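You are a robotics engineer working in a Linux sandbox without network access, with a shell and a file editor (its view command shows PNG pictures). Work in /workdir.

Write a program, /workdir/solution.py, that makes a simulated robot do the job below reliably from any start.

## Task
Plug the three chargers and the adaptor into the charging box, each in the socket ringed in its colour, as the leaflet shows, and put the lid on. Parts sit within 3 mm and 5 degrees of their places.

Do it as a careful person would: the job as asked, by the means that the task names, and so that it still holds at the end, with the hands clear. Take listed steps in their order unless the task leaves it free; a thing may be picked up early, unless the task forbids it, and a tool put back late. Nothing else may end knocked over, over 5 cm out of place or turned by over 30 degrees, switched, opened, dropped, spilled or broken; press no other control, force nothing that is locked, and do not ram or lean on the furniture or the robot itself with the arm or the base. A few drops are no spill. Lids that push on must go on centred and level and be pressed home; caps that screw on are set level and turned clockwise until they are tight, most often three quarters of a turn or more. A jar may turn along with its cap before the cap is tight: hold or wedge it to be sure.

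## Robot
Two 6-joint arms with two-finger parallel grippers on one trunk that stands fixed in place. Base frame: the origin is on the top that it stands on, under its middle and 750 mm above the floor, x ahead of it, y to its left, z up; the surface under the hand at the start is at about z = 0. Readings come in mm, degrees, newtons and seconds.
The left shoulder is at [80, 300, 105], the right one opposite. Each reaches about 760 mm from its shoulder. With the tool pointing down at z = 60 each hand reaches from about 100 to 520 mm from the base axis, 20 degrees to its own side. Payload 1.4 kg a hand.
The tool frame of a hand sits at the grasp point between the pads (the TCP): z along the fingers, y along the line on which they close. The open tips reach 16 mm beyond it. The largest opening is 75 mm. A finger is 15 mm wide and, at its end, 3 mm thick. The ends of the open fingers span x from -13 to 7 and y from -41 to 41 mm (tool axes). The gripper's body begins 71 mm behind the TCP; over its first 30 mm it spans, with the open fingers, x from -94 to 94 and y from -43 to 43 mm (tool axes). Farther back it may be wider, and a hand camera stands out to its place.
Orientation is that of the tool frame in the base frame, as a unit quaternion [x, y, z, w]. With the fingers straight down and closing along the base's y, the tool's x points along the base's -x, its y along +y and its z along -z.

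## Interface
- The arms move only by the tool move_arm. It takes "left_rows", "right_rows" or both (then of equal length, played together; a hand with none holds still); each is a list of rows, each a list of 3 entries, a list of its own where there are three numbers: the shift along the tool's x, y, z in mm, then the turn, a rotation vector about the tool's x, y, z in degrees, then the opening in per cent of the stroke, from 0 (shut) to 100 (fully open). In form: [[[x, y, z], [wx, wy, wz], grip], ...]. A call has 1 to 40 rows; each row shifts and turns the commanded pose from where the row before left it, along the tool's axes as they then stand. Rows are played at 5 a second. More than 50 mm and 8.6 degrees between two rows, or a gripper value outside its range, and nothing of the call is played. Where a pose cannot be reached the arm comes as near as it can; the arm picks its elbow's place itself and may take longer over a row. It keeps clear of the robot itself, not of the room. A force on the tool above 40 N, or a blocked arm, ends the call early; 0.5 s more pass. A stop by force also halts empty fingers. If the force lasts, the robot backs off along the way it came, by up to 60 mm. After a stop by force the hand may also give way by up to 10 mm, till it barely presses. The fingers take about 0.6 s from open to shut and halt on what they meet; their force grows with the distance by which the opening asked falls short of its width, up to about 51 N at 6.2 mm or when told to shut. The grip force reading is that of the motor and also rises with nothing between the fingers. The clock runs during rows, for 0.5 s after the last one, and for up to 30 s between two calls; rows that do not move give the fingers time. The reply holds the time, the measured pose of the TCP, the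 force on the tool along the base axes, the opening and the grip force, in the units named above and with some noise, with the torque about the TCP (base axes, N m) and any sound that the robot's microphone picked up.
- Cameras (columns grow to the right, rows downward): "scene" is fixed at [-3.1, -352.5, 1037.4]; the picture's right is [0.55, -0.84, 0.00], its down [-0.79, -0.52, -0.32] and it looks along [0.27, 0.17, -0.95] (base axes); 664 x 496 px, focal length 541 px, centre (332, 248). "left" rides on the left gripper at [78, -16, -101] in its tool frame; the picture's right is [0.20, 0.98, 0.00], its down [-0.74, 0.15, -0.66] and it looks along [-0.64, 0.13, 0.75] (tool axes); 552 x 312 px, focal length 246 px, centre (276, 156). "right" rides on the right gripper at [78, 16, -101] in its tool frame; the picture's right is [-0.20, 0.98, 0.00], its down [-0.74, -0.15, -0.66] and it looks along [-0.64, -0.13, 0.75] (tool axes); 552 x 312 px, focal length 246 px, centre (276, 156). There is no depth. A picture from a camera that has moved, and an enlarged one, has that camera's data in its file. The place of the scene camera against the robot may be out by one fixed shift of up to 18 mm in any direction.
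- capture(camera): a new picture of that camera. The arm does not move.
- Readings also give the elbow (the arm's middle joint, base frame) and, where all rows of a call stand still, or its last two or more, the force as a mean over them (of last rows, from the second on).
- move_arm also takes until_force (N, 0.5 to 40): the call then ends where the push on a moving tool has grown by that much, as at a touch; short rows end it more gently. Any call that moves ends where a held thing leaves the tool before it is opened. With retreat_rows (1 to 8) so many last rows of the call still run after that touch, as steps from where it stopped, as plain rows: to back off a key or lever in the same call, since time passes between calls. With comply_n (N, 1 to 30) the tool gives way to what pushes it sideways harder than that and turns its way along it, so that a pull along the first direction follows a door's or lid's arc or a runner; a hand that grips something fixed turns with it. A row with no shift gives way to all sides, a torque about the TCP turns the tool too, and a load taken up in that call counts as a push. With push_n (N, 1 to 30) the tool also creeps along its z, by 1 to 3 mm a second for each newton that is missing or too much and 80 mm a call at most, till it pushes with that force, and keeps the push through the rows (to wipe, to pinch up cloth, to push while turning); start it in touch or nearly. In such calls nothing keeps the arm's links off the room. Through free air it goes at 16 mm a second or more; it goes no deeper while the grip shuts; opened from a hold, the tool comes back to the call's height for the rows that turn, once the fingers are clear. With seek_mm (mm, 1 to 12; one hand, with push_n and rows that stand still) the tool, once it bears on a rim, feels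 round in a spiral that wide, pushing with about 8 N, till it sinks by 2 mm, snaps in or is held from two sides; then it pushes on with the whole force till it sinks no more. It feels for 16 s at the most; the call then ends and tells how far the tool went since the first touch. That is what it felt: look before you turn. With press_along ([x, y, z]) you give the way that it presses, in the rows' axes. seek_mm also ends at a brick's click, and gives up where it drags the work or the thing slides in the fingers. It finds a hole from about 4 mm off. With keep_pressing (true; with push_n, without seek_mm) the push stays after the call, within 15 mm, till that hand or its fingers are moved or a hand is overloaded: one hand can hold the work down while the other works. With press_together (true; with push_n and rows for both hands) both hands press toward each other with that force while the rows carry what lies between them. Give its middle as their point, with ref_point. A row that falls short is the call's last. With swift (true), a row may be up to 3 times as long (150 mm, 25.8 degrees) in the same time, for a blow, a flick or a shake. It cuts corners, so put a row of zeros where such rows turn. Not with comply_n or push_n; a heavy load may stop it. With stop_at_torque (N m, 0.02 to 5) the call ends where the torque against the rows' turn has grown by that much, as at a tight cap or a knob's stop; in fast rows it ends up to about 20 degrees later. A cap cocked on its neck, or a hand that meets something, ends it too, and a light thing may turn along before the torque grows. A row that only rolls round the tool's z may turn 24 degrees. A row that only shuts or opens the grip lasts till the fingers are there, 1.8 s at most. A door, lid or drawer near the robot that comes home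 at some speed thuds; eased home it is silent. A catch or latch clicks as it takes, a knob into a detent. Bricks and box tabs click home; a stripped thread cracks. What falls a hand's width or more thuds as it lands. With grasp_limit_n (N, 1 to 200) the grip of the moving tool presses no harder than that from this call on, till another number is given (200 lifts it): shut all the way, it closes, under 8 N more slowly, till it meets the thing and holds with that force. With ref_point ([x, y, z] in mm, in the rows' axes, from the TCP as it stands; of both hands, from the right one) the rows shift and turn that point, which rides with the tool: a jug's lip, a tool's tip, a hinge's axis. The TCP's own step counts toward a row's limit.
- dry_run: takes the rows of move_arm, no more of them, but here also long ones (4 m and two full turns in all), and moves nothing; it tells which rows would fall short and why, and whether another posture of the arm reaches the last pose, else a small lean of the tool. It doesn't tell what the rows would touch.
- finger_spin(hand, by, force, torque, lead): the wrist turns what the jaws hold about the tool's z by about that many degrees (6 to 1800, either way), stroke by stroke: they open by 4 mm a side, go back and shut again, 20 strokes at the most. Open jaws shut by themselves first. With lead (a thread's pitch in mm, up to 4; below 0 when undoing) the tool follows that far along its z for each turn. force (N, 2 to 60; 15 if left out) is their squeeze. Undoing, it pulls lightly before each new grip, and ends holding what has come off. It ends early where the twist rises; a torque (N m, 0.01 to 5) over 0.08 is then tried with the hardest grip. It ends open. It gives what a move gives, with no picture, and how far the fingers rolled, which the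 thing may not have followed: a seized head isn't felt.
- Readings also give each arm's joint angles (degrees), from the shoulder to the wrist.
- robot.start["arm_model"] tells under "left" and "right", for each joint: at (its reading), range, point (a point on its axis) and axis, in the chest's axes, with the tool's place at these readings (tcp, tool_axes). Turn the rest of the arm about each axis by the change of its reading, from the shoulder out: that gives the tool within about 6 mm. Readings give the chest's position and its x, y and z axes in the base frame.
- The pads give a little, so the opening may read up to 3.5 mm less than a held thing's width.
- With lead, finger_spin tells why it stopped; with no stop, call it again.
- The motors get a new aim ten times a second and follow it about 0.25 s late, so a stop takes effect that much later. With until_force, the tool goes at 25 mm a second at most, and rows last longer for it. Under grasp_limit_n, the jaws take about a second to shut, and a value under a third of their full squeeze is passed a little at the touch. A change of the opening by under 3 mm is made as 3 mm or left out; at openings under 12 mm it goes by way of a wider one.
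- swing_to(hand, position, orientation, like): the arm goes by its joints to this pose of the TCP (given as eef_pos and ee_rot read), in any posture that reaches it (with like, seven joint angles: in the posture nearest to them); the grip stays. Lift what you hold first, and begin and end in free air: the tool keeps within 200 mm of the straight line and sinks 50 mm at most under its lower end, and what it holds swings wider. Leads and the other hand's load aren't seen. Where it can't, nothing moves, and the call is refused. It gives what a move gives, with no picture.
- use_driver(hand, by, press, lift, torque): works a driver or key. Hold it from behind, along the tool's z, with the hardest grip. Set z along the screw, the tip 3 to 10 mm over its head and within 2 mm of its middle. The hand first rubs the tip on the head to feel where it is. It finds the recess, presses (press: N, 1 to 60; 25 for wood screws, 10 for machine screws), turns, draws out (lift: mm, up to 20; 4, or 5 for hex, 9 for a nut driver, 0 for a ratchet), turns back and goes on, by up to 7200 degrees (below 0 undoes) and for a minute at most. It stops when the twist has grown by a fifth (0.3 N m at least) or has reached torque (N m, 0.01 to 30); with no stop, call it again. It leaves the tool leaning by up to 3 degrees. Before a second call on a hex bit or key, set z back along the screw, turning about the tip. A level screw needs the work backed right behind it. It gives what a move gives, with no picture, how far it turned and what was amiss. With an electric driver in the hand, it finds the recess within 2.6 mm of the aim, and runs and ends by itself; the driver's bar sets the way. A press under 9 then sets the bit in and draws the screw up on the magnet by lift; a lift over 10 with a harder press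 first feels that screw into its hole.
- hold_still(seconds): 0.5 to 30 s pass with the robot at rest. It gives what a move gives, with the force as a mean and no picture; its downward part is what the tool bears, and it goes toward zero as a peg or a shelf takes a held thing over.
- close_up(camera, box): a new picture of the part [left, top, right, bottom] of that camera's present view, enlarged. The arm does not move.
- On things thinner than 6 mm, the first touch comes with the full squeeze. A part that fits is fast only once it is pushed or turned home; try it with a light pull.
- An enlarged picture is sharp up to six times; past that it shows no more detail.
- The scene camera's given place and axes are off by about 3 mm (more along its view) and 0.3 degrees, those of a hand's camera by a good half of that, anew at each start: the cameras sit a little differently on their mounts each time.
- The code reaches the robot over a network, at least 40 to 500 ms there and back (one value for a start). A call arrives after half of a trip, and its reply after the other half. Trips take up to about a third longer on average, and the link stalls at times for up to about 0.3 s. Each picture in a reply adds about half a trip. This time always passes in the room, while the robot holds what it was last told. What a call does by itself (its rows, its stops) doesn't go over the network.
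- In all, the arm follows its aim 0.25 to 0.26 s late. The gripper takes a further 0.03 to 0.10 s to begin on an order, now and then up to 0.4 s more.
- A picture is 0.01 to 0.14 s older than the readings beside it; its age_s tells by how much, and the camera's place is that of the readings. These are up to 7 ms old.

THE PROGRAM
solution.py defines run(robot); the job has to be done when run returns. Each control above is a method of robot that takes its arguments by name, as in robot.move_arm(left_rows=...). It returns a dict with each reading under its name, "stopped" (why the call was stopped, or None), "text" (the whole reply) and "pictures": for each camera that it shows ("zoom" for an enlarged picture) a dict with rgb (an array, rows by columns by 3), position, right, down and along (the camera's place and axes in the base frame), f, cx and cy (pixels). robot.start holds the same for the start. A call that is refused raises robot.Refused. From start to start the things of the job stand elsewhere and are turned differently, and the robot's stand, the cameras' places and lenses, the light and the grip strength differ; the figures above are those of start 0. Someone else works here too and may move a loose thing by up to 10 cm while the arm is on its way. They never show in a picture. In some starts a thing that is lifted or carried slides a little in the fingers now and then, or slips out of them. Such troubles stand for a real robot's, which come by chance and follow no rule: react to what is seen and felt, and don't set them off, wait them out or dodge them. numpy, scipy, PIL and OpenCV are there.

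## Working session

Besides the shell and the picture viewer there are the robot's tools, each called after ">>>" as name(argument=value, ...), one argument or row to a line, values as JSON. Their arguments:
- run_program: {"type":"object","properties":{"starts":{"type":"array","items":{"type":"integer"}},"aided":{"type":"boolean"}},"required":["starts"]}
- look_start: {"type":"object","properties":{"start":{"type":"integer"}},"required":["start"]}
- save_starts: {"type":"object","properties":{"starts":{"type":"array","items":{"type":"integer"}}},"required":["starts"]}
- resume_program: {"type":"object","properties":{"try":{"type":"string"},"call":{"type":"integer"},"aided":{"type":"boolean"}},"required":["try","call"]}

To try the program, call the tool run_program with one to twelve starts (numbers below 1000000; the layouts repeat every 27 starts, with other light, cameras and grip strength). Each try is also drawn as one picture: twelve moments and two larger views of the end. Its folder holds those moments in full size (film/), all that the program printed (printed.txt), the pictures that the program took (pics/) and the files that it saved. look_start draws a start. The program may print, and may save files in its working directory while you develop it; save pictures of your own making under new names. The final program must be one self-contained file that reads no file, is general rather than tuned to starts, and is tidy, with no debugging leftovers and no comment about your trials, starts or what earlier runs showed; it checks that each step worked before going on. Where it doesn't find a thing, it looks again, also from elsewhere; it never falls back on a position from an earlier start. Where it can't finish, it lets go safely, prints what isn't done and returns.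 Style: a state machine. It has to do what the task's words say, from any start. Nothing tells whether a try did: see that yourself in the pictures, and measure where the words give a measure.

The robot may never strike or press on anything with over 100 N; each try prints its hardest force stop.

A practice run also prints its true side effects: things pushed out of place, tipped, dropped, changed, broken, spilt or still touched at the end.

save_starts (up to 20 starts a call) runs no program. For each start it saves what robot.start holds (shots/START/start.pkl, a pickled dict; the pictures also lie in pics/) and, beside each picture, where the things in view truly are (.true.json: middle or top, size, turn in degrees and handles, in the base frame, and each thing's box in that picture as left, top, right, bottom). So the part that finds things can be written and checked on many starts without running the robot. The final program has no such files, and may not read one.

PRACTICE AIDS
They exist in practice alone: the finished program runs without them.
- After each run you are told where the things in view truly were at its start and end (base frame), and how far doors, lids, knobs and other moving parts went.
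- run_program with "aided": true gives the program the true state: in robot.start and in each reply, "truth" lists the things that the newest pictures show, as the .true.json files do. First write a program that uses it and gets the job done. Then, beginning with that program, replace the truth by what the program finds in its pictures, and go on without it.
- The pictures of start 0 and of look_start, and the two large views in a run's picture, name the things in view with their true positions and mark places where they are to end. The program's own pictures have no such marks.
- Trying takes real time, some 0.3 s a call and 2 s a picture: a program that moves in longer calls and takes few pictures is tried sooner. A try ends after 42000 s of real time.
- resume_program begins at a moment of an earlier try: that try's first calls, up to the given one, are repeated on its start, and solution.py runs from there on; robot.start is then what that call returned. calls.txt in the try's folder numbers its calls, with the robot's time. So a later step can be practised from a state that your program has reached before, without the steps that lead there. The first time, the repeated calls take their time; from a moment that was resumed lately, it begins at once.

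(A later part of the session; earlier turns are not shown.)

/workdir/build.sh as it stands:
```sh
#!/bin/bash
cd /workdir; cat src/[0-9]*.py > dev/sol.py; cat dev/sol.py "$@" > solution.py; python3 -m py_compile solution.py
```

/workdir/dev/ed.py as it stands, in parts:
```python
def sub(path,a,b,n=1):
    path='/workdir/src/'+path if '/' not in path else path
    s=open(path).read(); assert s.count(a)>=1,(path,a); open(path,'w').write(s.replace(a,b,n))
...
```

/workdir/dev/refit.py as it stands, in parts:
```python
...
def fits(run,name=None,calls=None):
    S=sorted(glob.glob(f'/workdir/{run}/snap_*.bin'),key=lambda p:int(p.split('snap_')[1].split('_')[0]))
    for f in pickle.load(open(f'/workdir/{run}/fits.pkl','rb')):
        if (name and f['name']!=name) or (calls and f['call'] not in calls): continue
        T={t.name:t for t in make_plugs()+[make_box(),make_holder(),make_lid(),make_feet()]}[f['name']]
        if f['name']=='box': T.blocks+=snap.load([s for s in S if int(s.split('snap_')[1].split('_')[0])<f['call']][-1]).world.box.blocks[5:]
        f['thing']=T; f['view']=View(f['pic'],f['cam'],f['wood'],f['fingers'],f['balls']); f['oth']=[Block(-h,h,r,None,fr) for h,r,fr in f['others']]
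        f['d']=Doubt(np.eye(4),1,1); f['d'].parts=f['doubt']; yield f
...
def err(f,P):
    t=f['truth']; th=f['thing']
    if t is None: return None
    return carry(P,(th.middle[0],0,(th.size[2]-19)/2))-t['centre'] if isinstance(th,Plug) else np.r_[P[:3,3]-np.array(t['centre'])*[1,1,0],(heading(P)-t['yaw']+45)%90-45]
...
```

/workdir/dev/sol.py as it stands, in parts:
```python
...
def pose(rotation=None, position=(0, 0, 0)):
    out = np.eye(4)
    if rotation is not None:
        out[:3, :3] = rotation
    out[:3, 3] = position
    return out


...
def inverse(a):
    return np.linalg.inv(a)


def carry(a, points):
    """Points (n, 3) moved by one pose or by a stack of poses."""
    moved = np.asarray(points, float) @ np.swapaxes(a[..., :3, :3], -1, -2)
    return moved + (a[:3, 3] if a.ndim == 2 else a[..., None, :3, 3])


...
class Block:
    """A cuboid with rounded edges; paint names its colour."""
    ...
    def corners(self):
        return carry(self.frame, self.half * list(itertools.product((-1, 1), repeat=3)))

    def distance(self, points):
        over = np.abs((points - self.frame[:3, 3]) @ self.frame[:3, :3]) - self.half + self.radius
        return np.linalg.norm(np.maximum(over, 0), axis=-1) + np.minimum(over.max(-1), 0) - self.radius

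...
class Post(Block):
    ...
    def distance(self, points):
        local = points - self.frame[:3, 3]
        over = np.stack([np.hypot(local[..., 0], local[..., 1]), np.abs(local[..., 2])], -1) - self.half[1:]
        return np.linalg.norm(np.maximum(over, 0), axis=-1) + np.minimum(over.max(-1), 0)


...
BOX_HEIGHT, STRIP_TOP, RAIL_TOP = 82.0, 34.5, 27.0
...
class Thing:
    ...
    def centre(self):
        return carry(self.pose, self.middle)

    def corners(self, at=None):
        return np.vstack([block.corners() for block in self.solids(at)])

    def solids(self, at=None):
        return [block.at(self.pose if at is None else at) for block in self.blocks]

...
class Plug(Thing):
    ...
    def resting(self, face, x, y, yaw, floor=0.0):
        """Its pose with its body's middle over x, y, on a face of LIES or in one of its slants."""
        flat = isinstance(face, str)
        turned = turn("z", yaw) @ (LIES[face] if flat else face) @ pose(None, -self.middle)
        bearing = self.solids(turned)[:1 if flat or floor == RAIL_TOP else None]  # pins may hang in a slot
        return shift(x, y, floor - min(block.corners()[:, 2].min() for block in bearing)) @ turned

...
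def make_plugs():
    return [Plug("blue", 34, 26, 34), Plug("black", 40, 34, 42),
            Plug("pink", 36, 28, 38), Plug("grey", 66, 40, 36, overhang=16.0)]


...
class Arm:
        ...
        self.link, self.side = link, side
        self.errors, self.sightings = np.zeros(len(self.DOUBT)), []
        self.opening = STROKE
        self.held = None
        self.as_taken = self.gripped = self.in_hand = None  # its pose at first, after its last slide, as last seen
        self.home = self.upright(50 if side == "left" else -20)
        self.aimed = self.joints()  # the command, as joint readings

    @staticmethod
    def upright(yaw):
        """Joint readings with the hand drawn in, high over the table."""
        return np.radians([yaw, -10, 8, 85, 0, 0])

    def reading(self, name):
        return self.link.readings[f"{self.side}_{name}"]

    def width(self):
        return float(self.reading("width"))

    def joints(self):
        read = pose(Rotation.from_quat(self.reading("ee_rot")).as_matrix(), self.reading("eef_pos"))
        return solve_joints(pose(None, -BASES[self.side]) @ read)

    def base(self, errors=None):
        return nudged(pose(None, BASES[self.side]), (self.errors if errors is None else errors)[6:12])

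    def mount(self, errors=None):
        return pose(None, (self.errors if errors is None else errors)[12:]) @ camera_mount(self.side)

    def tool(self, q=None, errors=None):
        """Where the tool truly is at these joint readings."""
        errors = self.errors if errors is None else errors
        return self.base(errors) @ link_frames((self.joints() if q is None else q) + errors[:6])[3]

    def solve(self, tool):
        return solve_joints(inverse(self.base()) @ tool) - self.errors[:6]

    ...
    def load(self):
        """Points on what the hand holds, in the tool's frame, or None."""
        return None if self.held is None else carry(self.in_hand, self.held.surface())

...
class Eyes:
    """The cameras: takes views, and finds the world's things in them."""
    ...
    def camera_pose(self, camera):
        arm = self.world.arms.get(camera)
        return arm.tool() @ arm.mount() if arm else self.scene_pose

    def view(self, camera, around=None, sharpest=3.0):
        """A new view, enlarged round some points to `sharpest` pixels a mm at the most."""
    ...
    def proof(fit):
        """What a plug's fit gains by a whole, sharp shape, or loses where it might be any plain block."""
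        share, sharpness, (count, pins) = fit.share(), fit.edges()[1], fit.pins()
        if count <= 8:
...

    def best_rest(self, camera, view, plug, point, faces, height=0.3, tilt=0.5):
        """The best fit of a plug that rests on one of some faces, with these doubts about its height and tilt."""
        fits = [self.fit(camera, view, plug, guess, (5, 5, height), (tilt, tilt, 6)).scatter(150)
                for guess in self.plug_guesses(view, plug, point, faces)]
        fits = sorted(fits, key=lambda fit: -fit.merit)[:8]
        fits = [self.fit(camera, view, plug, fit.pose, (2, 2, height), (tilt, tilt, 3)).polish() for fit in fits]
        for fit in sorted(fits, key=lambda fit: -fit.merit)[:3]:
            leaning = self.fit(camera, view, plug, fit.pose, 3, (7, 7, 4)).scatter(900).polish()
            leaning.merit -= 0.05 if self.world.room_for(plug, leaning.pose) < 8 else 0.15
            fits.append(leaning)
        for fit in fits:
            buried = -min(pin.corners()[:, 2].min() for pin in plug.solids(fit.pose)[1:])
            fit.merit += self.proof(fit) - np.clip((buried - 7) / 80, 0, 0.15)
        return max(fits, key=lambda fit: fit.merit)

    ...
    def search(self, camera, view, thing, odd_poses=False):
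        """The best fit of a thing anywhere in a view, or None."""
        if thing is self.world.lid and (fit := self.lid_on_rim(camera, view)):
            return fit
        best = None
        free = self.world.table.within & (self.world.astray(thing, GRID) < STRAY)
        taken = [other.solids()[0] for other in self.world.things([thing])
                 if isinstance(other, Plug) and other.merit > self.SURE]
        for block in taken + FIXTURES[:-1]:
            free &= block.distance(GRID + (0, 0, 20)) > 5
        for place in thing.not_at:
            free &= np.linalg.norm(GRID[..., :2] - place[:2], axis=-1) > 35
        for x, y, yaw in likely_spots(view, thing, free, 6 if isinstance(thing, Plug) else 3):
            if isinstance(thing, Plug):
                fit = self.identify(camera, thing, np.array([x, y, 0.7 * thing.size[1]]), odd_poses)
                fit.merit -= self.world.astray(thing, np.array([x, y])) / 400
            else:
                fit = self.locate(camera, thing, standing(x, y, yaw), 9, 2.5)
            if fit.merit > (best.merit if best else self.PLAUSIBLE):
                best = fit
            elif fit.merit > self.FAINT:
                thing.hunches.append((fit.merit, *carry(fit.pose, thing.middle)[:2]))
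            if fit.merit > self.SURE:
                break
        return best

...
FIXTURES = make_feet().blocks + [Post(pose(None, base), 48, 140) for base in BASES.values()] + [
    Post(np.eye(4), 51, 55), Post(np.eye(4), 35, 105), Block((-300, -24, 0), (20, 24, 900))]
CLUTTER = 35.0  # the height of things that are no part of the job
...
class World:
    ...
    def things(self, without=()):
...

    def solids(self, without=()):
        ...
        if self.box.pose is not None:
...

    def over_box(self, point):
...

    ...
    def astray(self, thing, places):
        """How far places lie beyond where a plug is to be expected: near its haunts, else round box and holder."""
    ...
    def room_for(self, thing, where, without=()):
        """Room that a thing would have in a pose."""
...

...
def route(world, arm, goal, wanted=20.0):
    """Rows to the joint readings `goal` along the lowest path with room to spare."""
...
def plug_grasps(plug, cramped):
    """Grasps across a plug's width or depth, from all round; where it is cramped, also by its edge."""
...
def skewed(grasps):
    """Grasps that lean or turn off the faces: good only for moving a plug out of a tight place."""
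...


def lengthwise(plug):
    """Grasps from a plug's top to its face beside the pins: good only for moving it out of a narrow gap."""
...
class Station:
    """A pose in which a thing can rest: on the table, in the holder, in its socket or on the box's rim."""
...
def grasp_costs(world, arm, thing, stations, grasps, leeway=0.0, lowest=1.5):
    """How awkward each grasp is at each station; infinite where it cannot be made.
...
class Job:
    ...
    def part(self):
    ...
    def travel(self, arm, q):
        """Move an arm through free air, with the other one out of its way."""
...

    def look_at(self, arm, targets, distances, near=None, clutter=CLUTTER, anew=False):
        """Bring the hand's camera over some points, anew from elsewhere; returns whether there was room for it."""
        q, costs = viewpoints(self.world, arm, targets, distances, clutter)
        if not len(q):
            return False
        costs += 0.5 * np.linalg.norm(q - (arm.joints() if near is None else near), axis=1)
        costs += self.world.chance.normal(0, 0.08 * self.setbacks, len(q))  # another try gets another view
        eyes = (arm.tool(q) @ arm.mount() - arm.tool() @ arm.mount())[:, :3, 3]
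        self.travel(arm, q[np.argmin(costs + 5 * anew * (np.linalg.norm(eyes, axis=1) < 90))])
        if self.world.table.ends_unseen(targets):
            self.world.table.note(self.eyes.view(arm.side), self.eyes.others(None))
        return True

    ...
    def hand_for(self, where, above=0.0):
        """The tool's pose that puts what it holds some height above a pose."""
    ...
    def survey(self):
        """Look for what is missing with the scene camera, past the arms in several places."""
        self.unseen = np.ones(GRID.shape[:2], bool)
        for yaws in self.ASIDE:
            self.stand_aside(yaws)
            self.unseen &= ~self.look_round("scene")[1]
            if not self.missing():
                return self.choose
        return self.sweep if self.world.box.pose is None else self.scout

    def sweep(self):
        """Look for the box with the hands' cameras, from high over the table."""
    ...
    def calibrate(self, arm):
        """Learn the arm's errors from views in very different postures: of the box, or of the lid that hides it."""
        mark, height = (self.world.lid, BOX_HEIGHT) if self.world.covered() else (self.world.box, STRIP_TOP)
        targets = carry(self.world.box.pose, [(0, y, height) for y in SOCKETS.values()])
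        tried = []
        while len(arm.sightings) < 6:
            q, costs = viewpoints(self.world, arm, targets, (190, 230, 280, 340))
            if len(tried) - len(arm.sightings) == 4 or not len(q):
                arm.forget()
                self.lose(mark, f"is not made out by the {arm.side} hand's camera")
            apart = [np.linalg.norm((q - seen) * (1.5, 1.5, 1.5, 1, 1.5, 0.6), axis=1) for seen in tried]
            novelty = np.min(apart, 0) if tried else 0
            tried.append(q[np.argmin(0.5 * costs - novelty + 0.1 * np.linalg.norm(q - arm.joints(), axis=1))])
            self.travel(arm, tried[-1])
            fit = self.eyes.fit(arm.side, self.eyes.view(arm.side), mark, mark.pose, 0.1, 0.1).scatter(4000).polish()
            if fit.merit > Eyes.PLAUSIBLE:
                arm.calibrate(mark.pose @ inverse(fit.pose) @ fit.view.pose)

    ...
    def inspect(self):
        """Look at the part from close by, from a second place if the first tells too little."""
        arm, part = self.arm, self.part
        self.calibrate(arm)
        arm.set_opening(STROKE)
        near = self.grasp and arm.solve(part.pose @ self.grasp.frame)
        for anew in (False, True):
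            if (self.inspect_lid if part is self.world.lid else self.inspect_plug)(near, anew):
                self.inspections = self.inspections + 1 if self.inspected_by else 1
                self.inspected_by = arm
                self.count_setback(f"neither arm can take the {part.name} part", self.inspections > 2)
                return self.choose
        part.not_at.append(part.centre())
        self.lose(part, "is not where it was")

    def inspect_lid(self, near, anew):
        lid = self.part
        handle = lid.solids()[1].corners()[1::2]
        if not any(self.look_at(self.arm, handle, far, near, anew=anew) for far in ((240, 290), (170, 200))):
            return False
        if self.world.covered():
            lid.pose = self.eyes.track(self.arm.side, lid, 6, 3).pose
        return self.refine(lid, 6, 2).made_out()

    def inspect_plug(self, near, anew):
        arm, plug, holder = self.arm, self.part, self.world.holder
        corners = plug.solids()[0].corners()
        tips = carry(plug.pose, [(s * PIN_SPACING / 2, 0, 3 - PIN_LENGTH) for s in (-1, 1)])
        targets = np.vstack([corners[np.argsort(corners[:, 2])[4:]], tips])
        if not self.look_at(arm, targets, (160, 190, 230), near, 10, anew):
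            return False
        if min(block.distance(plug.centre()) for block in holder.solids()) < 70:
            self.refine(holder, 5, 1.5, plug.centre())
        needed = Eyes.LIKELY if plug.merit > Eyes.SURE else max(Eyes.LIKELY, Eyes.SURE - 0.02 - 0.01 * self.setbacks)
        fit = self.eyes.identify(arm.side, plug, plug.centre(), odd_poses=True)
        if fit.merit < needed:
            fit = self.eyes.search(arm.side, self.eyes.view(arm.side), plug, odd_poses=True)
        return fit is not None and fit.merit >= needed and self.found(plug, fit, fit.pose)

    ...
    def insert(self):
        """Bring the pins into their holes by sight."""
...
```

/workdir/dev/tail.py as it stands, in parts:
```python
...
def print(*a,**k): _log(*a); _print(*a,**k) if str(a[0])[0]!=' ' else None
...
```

View /workdir/view/m095.png

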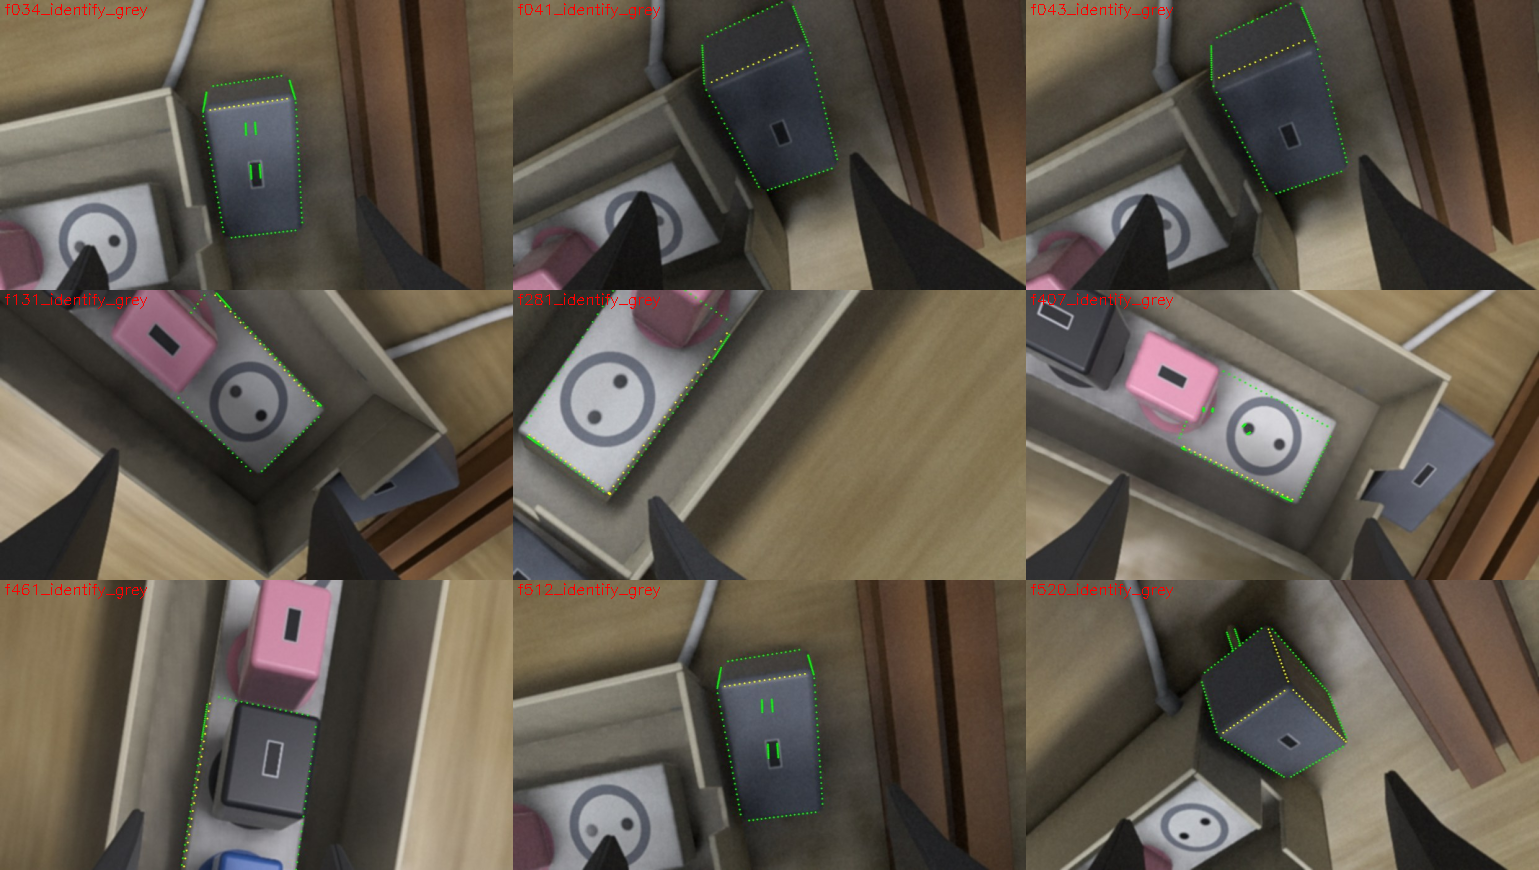

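```bash
cd /workdir && grep -n "class Block" -A62 src/10_geometry.py | grep -n "def \|class" ; grep -n "def distance" -A7 src/10_geometry.py; python3 - <<'E'
import sys; sys.path.insert(0,'dev')
from ed import *
sub('55_eyes.py','''            buried = -min(pin.corners()[:, 2].min() for pin in plug.solids(fit.pose)[1:])
            fit.merit += self.proof(fit) - np.clip((buried - 7) / 80, 0, 0.15)
''','''            fit.merit += self.proof(fit) - self.clash(fit)
''')
sub('55_eyes.py','''    def best_rest(self''','''    @staticmethod
    def clash(fit):
        """What a plug's fit loses where its pins would stick in the table, or its body in other things."""
        body, *pins = fit.thing.solids(fit.pose)
        buried = -min(pin.corners()[:, 2].min() for pin in pins)
        core = carry(body.frame, np.array(list(itertools.product(np.linspace(-1, 1, 6), repeat=3))) * (body.half - 6))
        inside = np.any([block.distance(core) < 1 for block in fit.others + FIXTURES], 0).mean()
        return np.clip((buried - 7) / 80, 0, 0.15) + min(2 * inside, 0.25) * bool(fit.view.fingers)

    def best_rest(self''')
E
cat src/[0-9]*.py > dev/sol.py
cat > dev/clashstat.py <<'E'
# clash penalty of stored hand-camera identify fits, true ones against phantoms
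import sys,glob; sys.path.insert(0,'/workdir/dev')
from refit import *
import types,re
rows=[]
for run in sorted(sum([glob.glob(f'/workdir/runs/{a}*') for a in sys.argv[1:]],[])):
    try: F=pickle.load(open(run+'/fits.pkl','rb'))
    except Exception: continue
    M={}
    for m in re.finditer(r'\[(\d+)\]   identify (\w+) m(-?[\d.]+)',open(run+'/log.txt').read()): M[int(m[1]),m[2]]=float(m[3])
    for f in F:
        if f['tag']!='identify' or not f['fingers'] or f['truth'] is None: continue
        m=M.get((f['call'],f['name']),0)
        if m<0.36: continue
        T={t.name:t for t in make_plugs()}[f['name']]; f['thing']=T
        fit=types.SimpleNamespace(thing=T,pose=f['pose'],others=[Block(-h,h,r,None,fr) for h,r,fr in f['others']],view=types.SimpleNamespace(fingers=[1]))
        e=err(f,f['pose']); rows.append((np.linalg.norm(e[:2])<18,m,Eyes.clash(fit),run.split('/')[-1],f['call'],f['name'],e.round()))
    del F
T=[r for r in rows if r[0]]; P=[r for r in rows if not r[0]]
print('true',len(T),'penalised',sum(r[2]>0.01 for r in T)); [print(' ',r[1],round(r[2],2),*r[3:]) for r in T if r[2]>0.01]
print('phantoms',len(P),'still >0.38:',sum(r[1]-r[2]>0.38 for r in P),'of',sum(r[1]>0.38 for r in P)); [print(' ',r[1],round(r[2],2),*r[3:]) for r in P if r[1]-r[2]>0.42]
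E
python3 dev/clashstat.py 057 058 059 060 080 087 089 090 092 095 2>&1 | cut -c1-110 | head -70
```

```text
1:27:class Blocked(Setback):
7:33-def pose(rotation=None, position=(0, 0, 0)):
15:41-def shift(x=0.0, y=0.0, z=0.0):
19:45-def spin(axis, radians):
30:56-def turn(axis, degrees):
34:60-def inverse(a):
38:64-def carry(a, points):
44:70-def unit(v):
49:75-def nudged(a, step):
54:80-def offset(a, b):
59:85-def gap(a, b):
65:107:class Block:
68:110-    def __init__(self, low, high, radius=0.0, paint=None, frame=None):
74:116-    def at(self, frame):
77:119-    def corners(self):
80:122-    def distance(self, points):
84:126-    def hides(self, eye, points, skin):
89:131-    def edges(self, eye, spacing):
110:152-    def patches(self, eye, spacing):
121:163-class Post(Block):
124:166-    def __init__(self, foot, radius, height):
127:169-    def distance(self, points):
122:    def distance(self, points):
123-        over = np.abs((points - self.frame[:3, 3]) @ self.frame[:3, :3]) - self.half + self.radius
124-        return np.linalg.norm(np.maximum(over, 0), axis=-1) + np.minimum(over.max(-1), 0) - self.radius
125-
126-    def hides(self, eye, points, skin):
127-        normals = np.vstack([self.frame[:3, :3].T, -self.frame[:3, :3].T])
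128-        planes = np.c_[normals, -normals @ self.frame[:3, 3] - np.tile(self.half, 2)]
129-        return covered(planes, eye, points, skin)
--
169:    def distance(self, points):
170-        local = points - self.frame[:3, 3]
171-        over = np.stack([np.hypot(local[..., 0], local[..., 1]), np.abs(local[..., 2])], -1) - self.half[1:]
172-        return np.linalg.norm(np.maximum(over, 0), axis=-1) + np.minimum(over.max(-1), 0)
173-
174-
true 489 penalised 10
  0.4 0.25 057_start400 549 grey [  3. -12. -10.]
  0.37 0.25 057_start400 551 grey [-13.   6. -12.]
  0.38 0.25 057_start400 785 grey [  1.  -7. -27.]
  0.41 0.25 057_start400 788 grey [-12.   9. -15.]
  0.37 0.25 057_start400 850 grey [ -9.   6. -16.]
  0.54 0.03 058_start17 588 black [-3.  9. -0.]
  0.36 0.11 058_start17 717 black [ 6. 14. -5.]
  0.56 0.17 080_start421 91 blue [ -2.   7. -21.]
  0.36 0.09 095_start483 41 grey [-1. -2.  0.]
  0.36 0.03 095_start483 484 grey [  7. -11. -10.]
phantoms 58 still >0.38: 24 of 38
  0.68 0.0 058_start10 465 black [-29.  80. -72.]
  0.44 0.0 080_start445 71 grey [ 59. 112.  23.]
  0.47 0.0 080_start445 384 black [-147.   32.   21.]
  0.45 0.0 095_start483 125 grey [-31.  86.  54.]
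  0.44 0.0 095_start483 182 grey [-35.  74.  46.]
  0.52 0.0 095_start483 281 grey [-27.  82.  41.]
  0.51 0.0 095_start483 282 grey [-28.  82.  41.]
  0.44 0.0 095_start483 347 grey [-28.  85.  41.]
  0.44 0.0 095_start483 363 grey [-39.  88.  23.]
  0.52 0.0 095_start483 407 grey [-38.  93.  37.]
  0.47 0.0 095_start483 468 grey [-35.  79.  38.]
```

```bash
cd /workdir && python3 - <<'E'
import sys; sys.path.insert(0,'dev')
from ed import *
sub('70_job.py','''clutter=CLUTTER, anew=False):
        """Bring the hand's camera over some points, anew from elsewhere; returns whether there was room for it."""''','''clutter=CLUTTER, tried=()):
        """Bring the hand's camera over some points, not where it was tried; returns whether there was room for it."""''')
sub('70_job.py','''        eyes = (arm.tool(q) @ arm.mount() - arm.tool() @ arm.mount())[:, :3, 3]
        self.travel(arm, q[np.argmin(costs + 5 * anew * (np.linalg.norm(eyes, axis=1) < 90))])
''','''        for eye in tried:
            costs += 5 * (np.linalg.norm((arm.tool(q) @ arm.mount())[:, :3, 3] - eye, axis=1) < 90)
        self.travel(arm, q[np.argmin(costs)])
''')
sub('70_job.py','from a second place if the first tells too little','from other places if the first tells too little')
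sub('70_job.py','''        for anew in (False, True):
            if (self.inspect_lid if part is self.world.lid else self.inspect_plug)(near, anew):
''','''        tried = []
        for _ in range(4 if part.haunts else 2):
            if (self.inspect_lid if part is self.world.lid else self.inspect_plug)(near, tried):
''')
sub('70_job.py','''                return self.choose
        part.not_at.append(part.centre())
''','''                return self.choose
            tried.append(self.eyes.camera_pose(arm.side)[:3, 3])
        part.not_at.append(part.centre())
''')
sub('70_job.py','def inspect_lid(self, near, anew)','def inspect_lid(self, near, tried)')
sub('70_job.py','near, anew=anew)','near, tried=tried)')
sub('70_job.py','def inspect_plug(self, near, anew)','def inspect_plug(self, near, tried)')
sub('70_job.py','near, 10, anew)','near, 10, tried)')
sub('55_eyes.py','''                fit.merit -= self.world.astray(thing, np.array([x, y])) / 400
''','''                seen = carry(fit.pose, thing.middle)
                fit.merit -= self.world.astray(thing, seen) / 400
                fit.merit -= 0.15 * any(np.linalg.norm((seen - place)[:2]) < 35 for place in thing.not_at)
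''')
E
cat src/[0-9]*.py > dev/sol.py; grep -n anew dev/sol.py
cat > dev/dropmc.py <<'E'
# where may a dropped plug come to lie, and can it be taken there?
import sys,glob,pickle; sys.path.insert(0,'/workdir/dev')
from snap import *
rng=np.random.default_rng(int(sys.argv[1])); out=[]; n=0
S=[s for a in ('087','080','044') for k in ('set_down','insert') for s in glob.glob(f'/workdir/runs/{a}*/snap_*_{k}.bin')]
import time; t0=time.time()
while time.time()-t0<float(sys.argv[2]):
    s=S[rng.integers(len(S))]; j=load(s); w=j.world; a=j.arm; p=a.held
    if not isinstance(p,Plug): continue
    try: rows=route(w,a,a.solve(j.hand_for(j.station.pose,45)))
    except Exception: continue
    at=carry(a.tool(rows[rng.integers(len(rows))])@a.in_hand,p.middle); a.held=None
    face=rng.choice(['back','front','left','right','top'],p=[.3,.3,.15,.15,.1]); yaw=rng.uniform(0,360); d=rng.normal(0,42,2)
    where=None
    for share in np.linspace(1,0,21):
        xy=at[:2]+share*d; inb=w.over_box(np.r_[xy,50])
        if inb!=w.over_box(at): continue
        P=p.resting(str(face),*xy,yaw,STRIP_TOP+.3 if inb else 0)
        if inb and abs(carry(inverse(w.box.pose),np.r_[xy,0])[0])>24: continue
        if w.room_for(p,P)>0 and w.distance(carry(P,p.middle)[None,None],np.zeros(1),w.solids([p]))[0]>10: where=P; break
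    if where is None: continue
    p.pose=where; n+=1; here=[Station('table',where)]
    G=plug_grasps(p,True); ok=any(np.isfinite(grasp_costs(w,b,p,here,G,5.0)).any() for b in j.arms.values())
    if not ok:
        G=skewed(G[::3])+lengthwise(p); ok=any(np.isfinite(grasp_costs(w,b,p,here,G,1.5)).any() for b in j.arms.values())
    if not ok:
        c=p.centre(); out.append((s,where)); print(p.name,face,c.round(),'box',(c-w.box.pose[:3,3])[:2].round(),'holder',(c-w.holder.pose[:3,3])[:2].round(),'IN' if w.over_box(c) else '')
print(len(out),'of',n); pickle.dump(out,open(f'/tmp/stuck{sys.argv[1]}.pkl','wb'))
E
export OMP_NUM_THREADS=1 OPENBLAS_NUM_THREADS=1; (python3 dev/dropmc.py 1 200 > /tmp/mc1.txt 2>&1 &) ; python3 dev/dropmc.py 2 200 > /tmp/mc2.txt 2>&1; sleep 5; cat /tmp/mc1.txt /tmp/mc2.txt | tail -70
```

```text
1694:    HOLD_PATIENCE = 4  # setbacks with one hold before the part is put back and taken anew
pink right [ 122. -353.   18.] box [-149. -235.] holder [-195.    4.] 
black left [ 312. -336.   20.] box [ 85. -14.] holder [ 45. 224.] 
2 of 407
pink right [ 162. -598.   18.] box [ -57. -279.] holder [-97. -40.] 
grey right [ 124. -268.   33.] box [-148. -348.] holder [-196. -114.] 
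grey front [282.  26.  55.] box [ 12. -54.] holder [-38. 180.] IN
3 of 415
```

```bash
cd /workdir && ./build.sh dev/tail.py dev/x483.py
```

```text
(no output)
```

>>> resume_program(
  try="091_start483",
  call=466,
  aided=true,
)

```text
start 483: the program ran to its end; ended at 1265 s after 185 calls; force stops 0; side effects: none; picture: runs/096_start483/film.png
truly, at the start (base frame, mm): blue charger middle [404.0, -4.0, 13.0], turned 81.0 degrees; black charger middle [123.0, 54.0, 17.0], turned -157.0 degrees; pink charger middle [38.0, -126.0, 14.0], turned -3.0 degrees; grey adaptor middle [275.0, -258.0, 20.0], turned 45.0 degrees; charging box lid middle [307.0, 341.0, 18.0], turned -5.0 degrees; battery cover middle [350.0, 450.0, 8.0], turned -105.0 degrees; charger holder middle [320.0, -155.0, 14.0], turned -90.0 degrees; leaflet middle [599.0, 200.0, 133.0], turned -91.0 degrees; charging box cord middle [543.0, -148.0, 21.0]; camera battery middle [230.0, 460.0, 14.0], turned -15.0 degrees; charging box middle [270.0, 80.0, 41.0], turned -90.0 degrees; camera body middle [337.0, 534.0, 18.0], turned -78.0 degrees; charging box plug middle [687.0, -220.0, 160.0], turned -90.0 degrees; steel thumb nut middle [225.0, 550.0, 8.0], turned 90.0 degrees; leaflet middle [559.0, 690.0, 133.0], turned -90.0 degrees
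truly, at the end (base frame, mm): charging box lid middle [270.0, 79.0, 94.0], turned -90.0 degrees; camera battery middle [230.0, 460.0, 14.0], turned -15.0 degrees; steel thumb nut middle [225.0, 550.0, 8.0], turned 90.0 degrees; battery cover middle [350.0, 450.0, 8.0], turned -105.0 degrees; camera body middle [337.0, 534.0, 18.0], turned -78.0 degrees; charger holder middle [320.0, -155.0, 14.0], turned -90.0 degrees; charging box cord middle [543.0, -148.0, 21.0]; charging box middle [270.0, 80.0, 41.0], turned -90.0 degrees; leaflet middle [559.0, 690.0, 133.0], turned -90.0 degrees
```

```bash
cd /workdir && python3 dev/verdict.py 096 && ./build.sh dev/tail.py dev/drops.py
```

```text
096_start483  blue blac pink grey char | waiting 0 setbacks 0 press_top 0 takes 3 maxF 26 
```

>>> run_program(
  starts=[1026,1030,1034,1038,1042,1046],
  aided=true,
)

```text
start 1026: the program ran to its end; ended at 1253 s after 713 calls; force stops 0; side effects: none; picture: runs/097_start1026/film.png
truly, at the start (base frame, mm): blue charger middle [458.0, -412.0, 35.0], turned 169.0 degrees; black charger middle [404.0, -156.0, 17.0], turned -29.0 degrees; pink charger middle [121.0, -169.0, 14.0], turned -29.0 degrees; grey adaptor middle [263.0, -419.0, 25.0], turned -22.0 degrees; charging box lid middle [234.0, 124.0, 18.0], turned 11.0 degrees; camera body middle [337.0, 334.0, 18.0], turned -78.0 degrees; battery cover middle [350.0, 250.0, 8.0], turned -105.0 degrees; charger holder middle [344.0, -391.0, 14.0], turned -101.0 degrees; charging box cord middle [543.0, -348.0, 21.0]; camera battery middle [230.0, 260.0, 14.0], turned -15.0 degrees; steel thumb nut middle [225.0, 350.0, 8.0], turned 90.0 degrees; charging box middle [270.0, -120.0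, 41.0], turned -90.0 degrees; leaflet middle [559.0, 490.0, 133.0], turned -90.0 degrees; leaflet middle [594.0, -55.0, 133.0], turned -91.0 degrees; charging box plug middle [687.0, -420.0, 160.0], turned -90.0 degrees
truly, at the end (base frame, mm): blue charger middle [270.0, -32.0, 42.0], turned 90.0 degrees; black charger middle [270.0, -84.0, 46.0], turned 90.0 degrees; pink charger middle [270.0, -136.0, 44.0], turned 90.0 degrees; grey adaptor middle [270.0, -204.0, 43.0], turned 90.0 degrees; charging box lid middle [234.0, 124.0, 18.0], turned 11.0 degrees; charger holder middle [344.0, -389.0, 14.0], turned -100.0 degrees; steel thumb nut middle [225.0, 350.0, 8.0], turned 90.0 degrees; camera body middle [337.0, 334.0, 18.0], turned -78.0 degrees; camera battery middle [230.0, 260.0, 14.0], turned -15.0 degrees; charging box middle [270.0, -120.0, 41.0], turned -90.0 degrees; battery cover middle [350.0, 250.0, 8.0], turned -105.0 degrees; charging box cord middle [543.0, -348.0, 21.0]; leaflet middle [559.0, 490.0, 133.0], turned -90.0 degrees; charging box plug middle [687.0, -420.0, 160.0], turned -90.0 degrees
Not done: the lid part.

start 1030: the program ran to its end; ended at 1320 s after 765 calls; force stops 0; side effects: none; picture: runs/097_start1030/film.png
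truly, at the start (base frame, mm): blue charger middle [148.0, 36.0, 13.0], turned 31.0 degrees; black charger middle [129.0, -114.0, 17.0], turned 25.0 degrees; pink charger middle [448.0, 135.0, 14.0], turned -17.0 degrees; grey adaptor middle [268.0, -272.0, 20.0], turned 173.0 degrees; charging box lid middle [294.0, 307.0, 18.0], turned -5.0 degrees; charger holder middle [320.0, -155.0, 14.0], turned -90.0 degrees; battery cover middle [350.0, 450.0, 8.0], turned -105.0 degrees; charging box cord middle [543.0, -148.0, 21.0]; leaflet middle [596.0, 163.0, 133.0], turned -92.0 degrees; charging box middle [270.0, 80.0, 41.0], turned -90.0 degrees; camera body middle [337.0, 534.0, 18.0], turned -78.0 degrees; charging box plug middle [687.0, -220.0, 160.0], turned -90.0 degrees; steel thumb nut middle [225.0, 550.0, 8.0], turned 90.0 degrees; leaflet middle [559.0, 690.0, 133.0], turned -90.0 degrees
truly, at the end (base frame, mm): blue charger middle [270.0, 168.0, 42.0], turned -90.0 degrees; black charger middle [270.0, 116.0, 46.0], turned -90.0 degrees; pink charger middle [270.0, 64.0, 44.0], turned -90.0 degrees; grey adaptor middle [270.0, -4.0, 43.0], turned 90.0 degrees; charging box lid middle [294.0, 307.0, 18.0], turned -5.0 degrees; camera battery middle [230.0, 460.0, 14.0], turned -15.0 degrees; steel thumb nut middle [225.0, 550.0, 8.0], turned 90.0 degrees; battery cover middle [350.0, 450.0, 8.0], turned -105.0 degrees; camera body middle [337.0, 534.0, 18.0], turned -78.0 degrees; charger holder middle [320.0, -151.0, 14.0], turned -90.0 degrees; charging box middle [270.0, 80.0, 41.0], turned -90.0 degrees; charging box cord middle [543.0, -148.0, 21.0]; leaflet middle [559.0, 690.0, 133.0], turned -90.0 degrees
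Not done: the lid part.

start 1034: the program ran to its end; ended at 1474 s after 905 calls; force stops 0; side effects: cb black was dropped, not set down; cb grey was dropped, not set down; picture: runs/097_start1034/film.png
truly, at the start (base frame, mm): blue charger middle [409.0, -161.0, 13.0], turned 0.0 degrees; black charger middle [393.0, -442.0, 17.0], turned -68.0 degrees; pink charger middle [146.0, -245.0, 14.0], turned 59.0 degrees; grey adaptor middle [201.0, -463.0, 20.0], turned -35.0 degrees; charging box lid middle [264.0, 123.0, 18.0], turned 7.0 degrees; camera body middle [337.0, 334.0, 18.0], turned -78.0 degrees; battery cover middle [350.0, 250.0, 8.0], turned -105.0 degrees; charger holder middle [320.0, -355.0, 14.0], turned -90.0 degrees; charging box cord middle [543.0, -348.0, 21.0]; camera battery middle [230.0, 260.0, 14.0], turned -15.0 degrees; steel thumb nut middle [225.0, 350.0, 8.0], turned 90.0 degrees; charging box middle [270.0, -120.0, 41.0], turned -90.0 degrees; leaflet middle [559.0, 490.0, 133.0], turned -90.0 degrees; leaflet middle [596.0, -100.0, 133.0], turned -90.0 degrees; charging box plug middle [687.0, -420.0, 160.0], turned -90.0 degrees
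truly, at the end (base frame, mm): blue charger middle [270.0, -32.0, 43.0], turned -90.0 degrees; black charger middle [270.0, -84.0, 46.0], turned 90.0 degrees; pink charger middle [270.0, -136.0, 44.0], turned 90.0 degrees; grey adaptor middle [270.0, -204.0, 43.0], turned 90.0 degrees; charging box lid middle [264.0, 123.0, 18.0], turned 7.0 degrees; charger holder middle [320.0, -352.0, 14.0], turned -90.0 degrees; steel thumb nut middle [225.0, 350.0, 8.0], turned 90.0 degrees; camera body middle [337.0, 334.0, 18.0], turned -78.0 degrees; camera battery middle [230.0, 260.0, 14.0], turned -15.0 degrees; charging box middle [270.0, -120.0, 41.0], turned -90.0 degrees; battery cover middle [350.0, 250.0, 8.0], turned -105.0 degrees; charging box cord middle [543.0, -348.0, 21.0]; leaflet middle [559.0, 490.0, 133.0], turned -90.0 degrees; charging box plug middle [687.0, -420.0, 160.0], turned -90.0 degrees; leaflet middle [596.0, -100.0, 133.0], turned -90.0 degrees
Not done: the lid part.

start 1038: the program ran to its end; ended at 1035 s after 623 calls; force stops 0; side effects: none; picture: runs/097_start1038/film.png
truly, at the start (base frame, mm): blue charger middle [88.0, 44.0, 13.0], turned -5.0 degrees; black charger middle [132.0, 131.0, 17.0], turned -66.0 degrees; pink charger middle [57.0, -86.0, 14.0], turned 63.0 degrees; grey adaptor middle [430.0, 107.0, 20.0], turned 133.0 degrees; charging box lid middle [319.0, 330.0, 18.0], turned -1.0 degrees; charger holder middle [320.0, -155.0, 14.0], turned -90.0 degrees; battery cover middle [350.0, 450.0, 8.0], turned -105.0 degrees; charging box cord middle [543.0, -148.0, 21.0]; leaflet middle [598.0, 145.0, 133.0], turned -90.0 degrees; charging box middle [270.0, 80.0, 41.0], turned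 -90.0 degrees; camera body middle [337.0, 534.0, 18.0], turned -78.0 degrees; charging box plug middle [687.0, -220.0, 160.0], turned -90.0 degrees; leaflet middle [559.0, 690.0, 133.0], turned -90.0 degrees
truly, at the end (base frame, mm): blue charger middle [270.0, 168.0, 42.0], turned -90.0 degrees; black charger middle [270.0, 116.0, 46.0], turned 90.0 degrees; pink charger middle [270.0, 64.0, 44.0], turned -90.0 degrees; grey adaptor middle [270.0, -4.0, 43.0], turned 90.0 degrees; charging box lid middle [319.0, 330.0, 18.0], turned -1.0 degrees; camera battery middle [230.0, 460.0, 14.0], turned -15.0 degrees; steel thumb nut middle [225.0, 550.0, 8.0], turned 90.0 degrees; battery cover middle [350.0, 450.0, 8.0], turned -105.0 degrees; camera body middle [337.0, 534.0, 18.0], turned -78.0 degrees; charger holder middle [320.0, -158.0, 14.0], turned -89.0 degrees; charging box cord middle [543.0, -148.0, 21.0]; charging box middle [270.0, 80.0, 41.0], turned -90.0 degrees; leaflet middle [559.0, 690.0, 133.0], turned -90.0 degrees
Not done: the lid part.

start 1042: the program ran to its end; ended at 1483 s after 886 calls; force stops 0; side effects: none; picture: runs/097_start1042/film.png
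truly, at the start (base frame, mm): blue charger middle [386.0, -555.0, 35.0], turned 180.0 degrees; black charger middle [64.0, -599.0, 17.0], turned -27.0 degrees; pink charger middle [346.0, -271.0, 14.0], turned 76.0 degrees; grey adaptor middle [240.0, -555.0, 36.0], turned 180.0 degrees; charging box lid middle [261.0, -80.0, 18.0], turned -13.0 degrees; leaflet middle [509.0, 290.0, 133.0], turned -90.0 degrees; leaflet middle [530.0, -226.0, 133.0], turned -91.0 degrees; charging box middle [220.0, -320.0, 41.0], turned -90.0 degrees; camera body middle [287.0, 134.0, 18.0], turned -78.0 degrees; camera bracket middle [306.0, 488.0, 9.0], turned -96.0 degrees; battery cover middle [300.0, 50.0, 8.0], turned -105.0 degrees; steel thumb nut middle [175.0, 150.0, 8.0], turned 90.0 degrees; charging box cord middle [493.0, -548.0, 21.0]; charger holder middle [270.0, -555.0, 14.0], turned -90.0 degrees; camera battery middle [180.0, 60.0, 14.0], turned -15.0 degrees
truly, at the end (base frame, mm): blue charger middle [220.0, -232.0, 42.0], turned -90.0 degrees; black charger middle [220.0, -284.0, 46.0], turned 90.0 degrees; pink charger middle [220.0, -336.0, 44.0], turned 90.0 degrees; grey adaptor middle [220.0, -404.0, 43.0], turned 90.0 degrees; charging box lid middle [261.0, -80.0, 18.0], turned -13.0 degrees; charging box middle [220.0, -320.0, 41.0], turned -90.0 degrees; camera bracket middle [306.0, 488.0, 9.0], turned -96.0 degrees; charger holder middle [270.0, -554.0, 14.0], turned -89.0 degrees; leaflet middle [530.0, -226.0, 133.0], turned -91.0 degrees; charging box cord middle [493.0, -548.0, 21.0]; steel thumb nut middle [175.0, 150.0, 8.0], turned 90.0 degrees; leaflet middle [509.0, 290.0, 133.0], turned -90.0 degrees; camera body middle [287.0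, 134.0, 18.0], turned -78.0 degrees; camera battery middle [180.0, 60.0, 14.0], turned -15.0 degrees
Not done: the lid part.

start 1046: the program ran to its end; ended at 1811 s after 989 calls; force stops 0; side effects: none; picture: runs/097_start1046/film.png
truly, at the start (base frame, mm): blue charger middle [417.0, -1.0, 13.0], turned 74.0 degrees; black charger middle [142.0, 38.0, 17.0], turned 88.0 degrees; pink charger middle [285.0, -95.0, 14.0], turned -121.0 degrees; grey adaptor middle [239.0, -277.0, 20.0], turned 41.0 degrees; charging box lid middle [251.0, 300.0, 18.0], turned -2.0 degrees; battery cover middle [350.0, 450.0, 8.0], turned -105.0 degrees; charger holder middle [320.0, -155.0, 14.0], turned -90.0 degrees; charging box cord middle [543.0, -148.0, 21.0]; leaflet middle [593.0, 139.0, 133.0], turned -91.0 degrees; charging box middle [270.0, 80.0, 41.0], turned -90.0 degrees; camera body middle [337.0, 534.0, 18.0], turned -78.0 degrees; charging box plug middle [687.0, -220.0, 160.0], turned -90.0 degrees; steel thumb nut middle [225.0, 550.0, 8.0], turned 90.0 degrees; leaflet middle [559.0, 690.0, 133.0], turned -90.0 degrees
truly, at the end (base frame, mm): blue charger middle [270.0, 168.0, 42.0], turned 90.0 degrees; black charger middle [270.0, 116.0, 46.0], turned -90.0 degrees; pink charger middle [270.0, 64.0, 44.0], turned 90.0 degrees; grey adaptor middle [270.0, -4.0, 43.0], turned 90.0 degrees; charging box lid middle [251.0, 300.0, 18.0], turned -2.0 degrees; camera battery middle [230.0, 460.0, 14.0], turned -15.0 degrees; steel thumb nut middle [225.0, 550.0, 8.0], turned 90.0 degrees; battery cover middle [350.0, 450.0, 8.0], turned -105.0 degrees; camera body middle [337.0, 534.0, 18.0], turned -78.0 degrees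; charger holder middle [320.0, -157.0, 14.0], turned -90.0 degrees; charging box cord middle [543.0, -148.0, 21.0]; charging box middle [270.0, 80.0, 41.0], turned -90.0 degrees; leaflet middle [559.0, 690.0, 133.0], turned -90.0 degrees
Not done: the lid part.
```

```bash
cd /workdir && ./build.sh && cp solution.py dev/clean_098.py && wc -l solution.py && awk 'length>120' solution.py | wc -l && python3 -m py_compile solution.py && grep -n "print(" solution.py && diff <(cat dev/clean_091.py) solution.py | wc -l && ls
```

```text
2401 solution.py
0
2344:        print(f"Giving up: {setback}.")
2390:            print("Not done: " + ", ".join(f"the {part.name} part" for part in self.waiting) + ".")
160
__pycache__
build.sh
dev
pics
runs
shots
solution.py
src
start0
view
```

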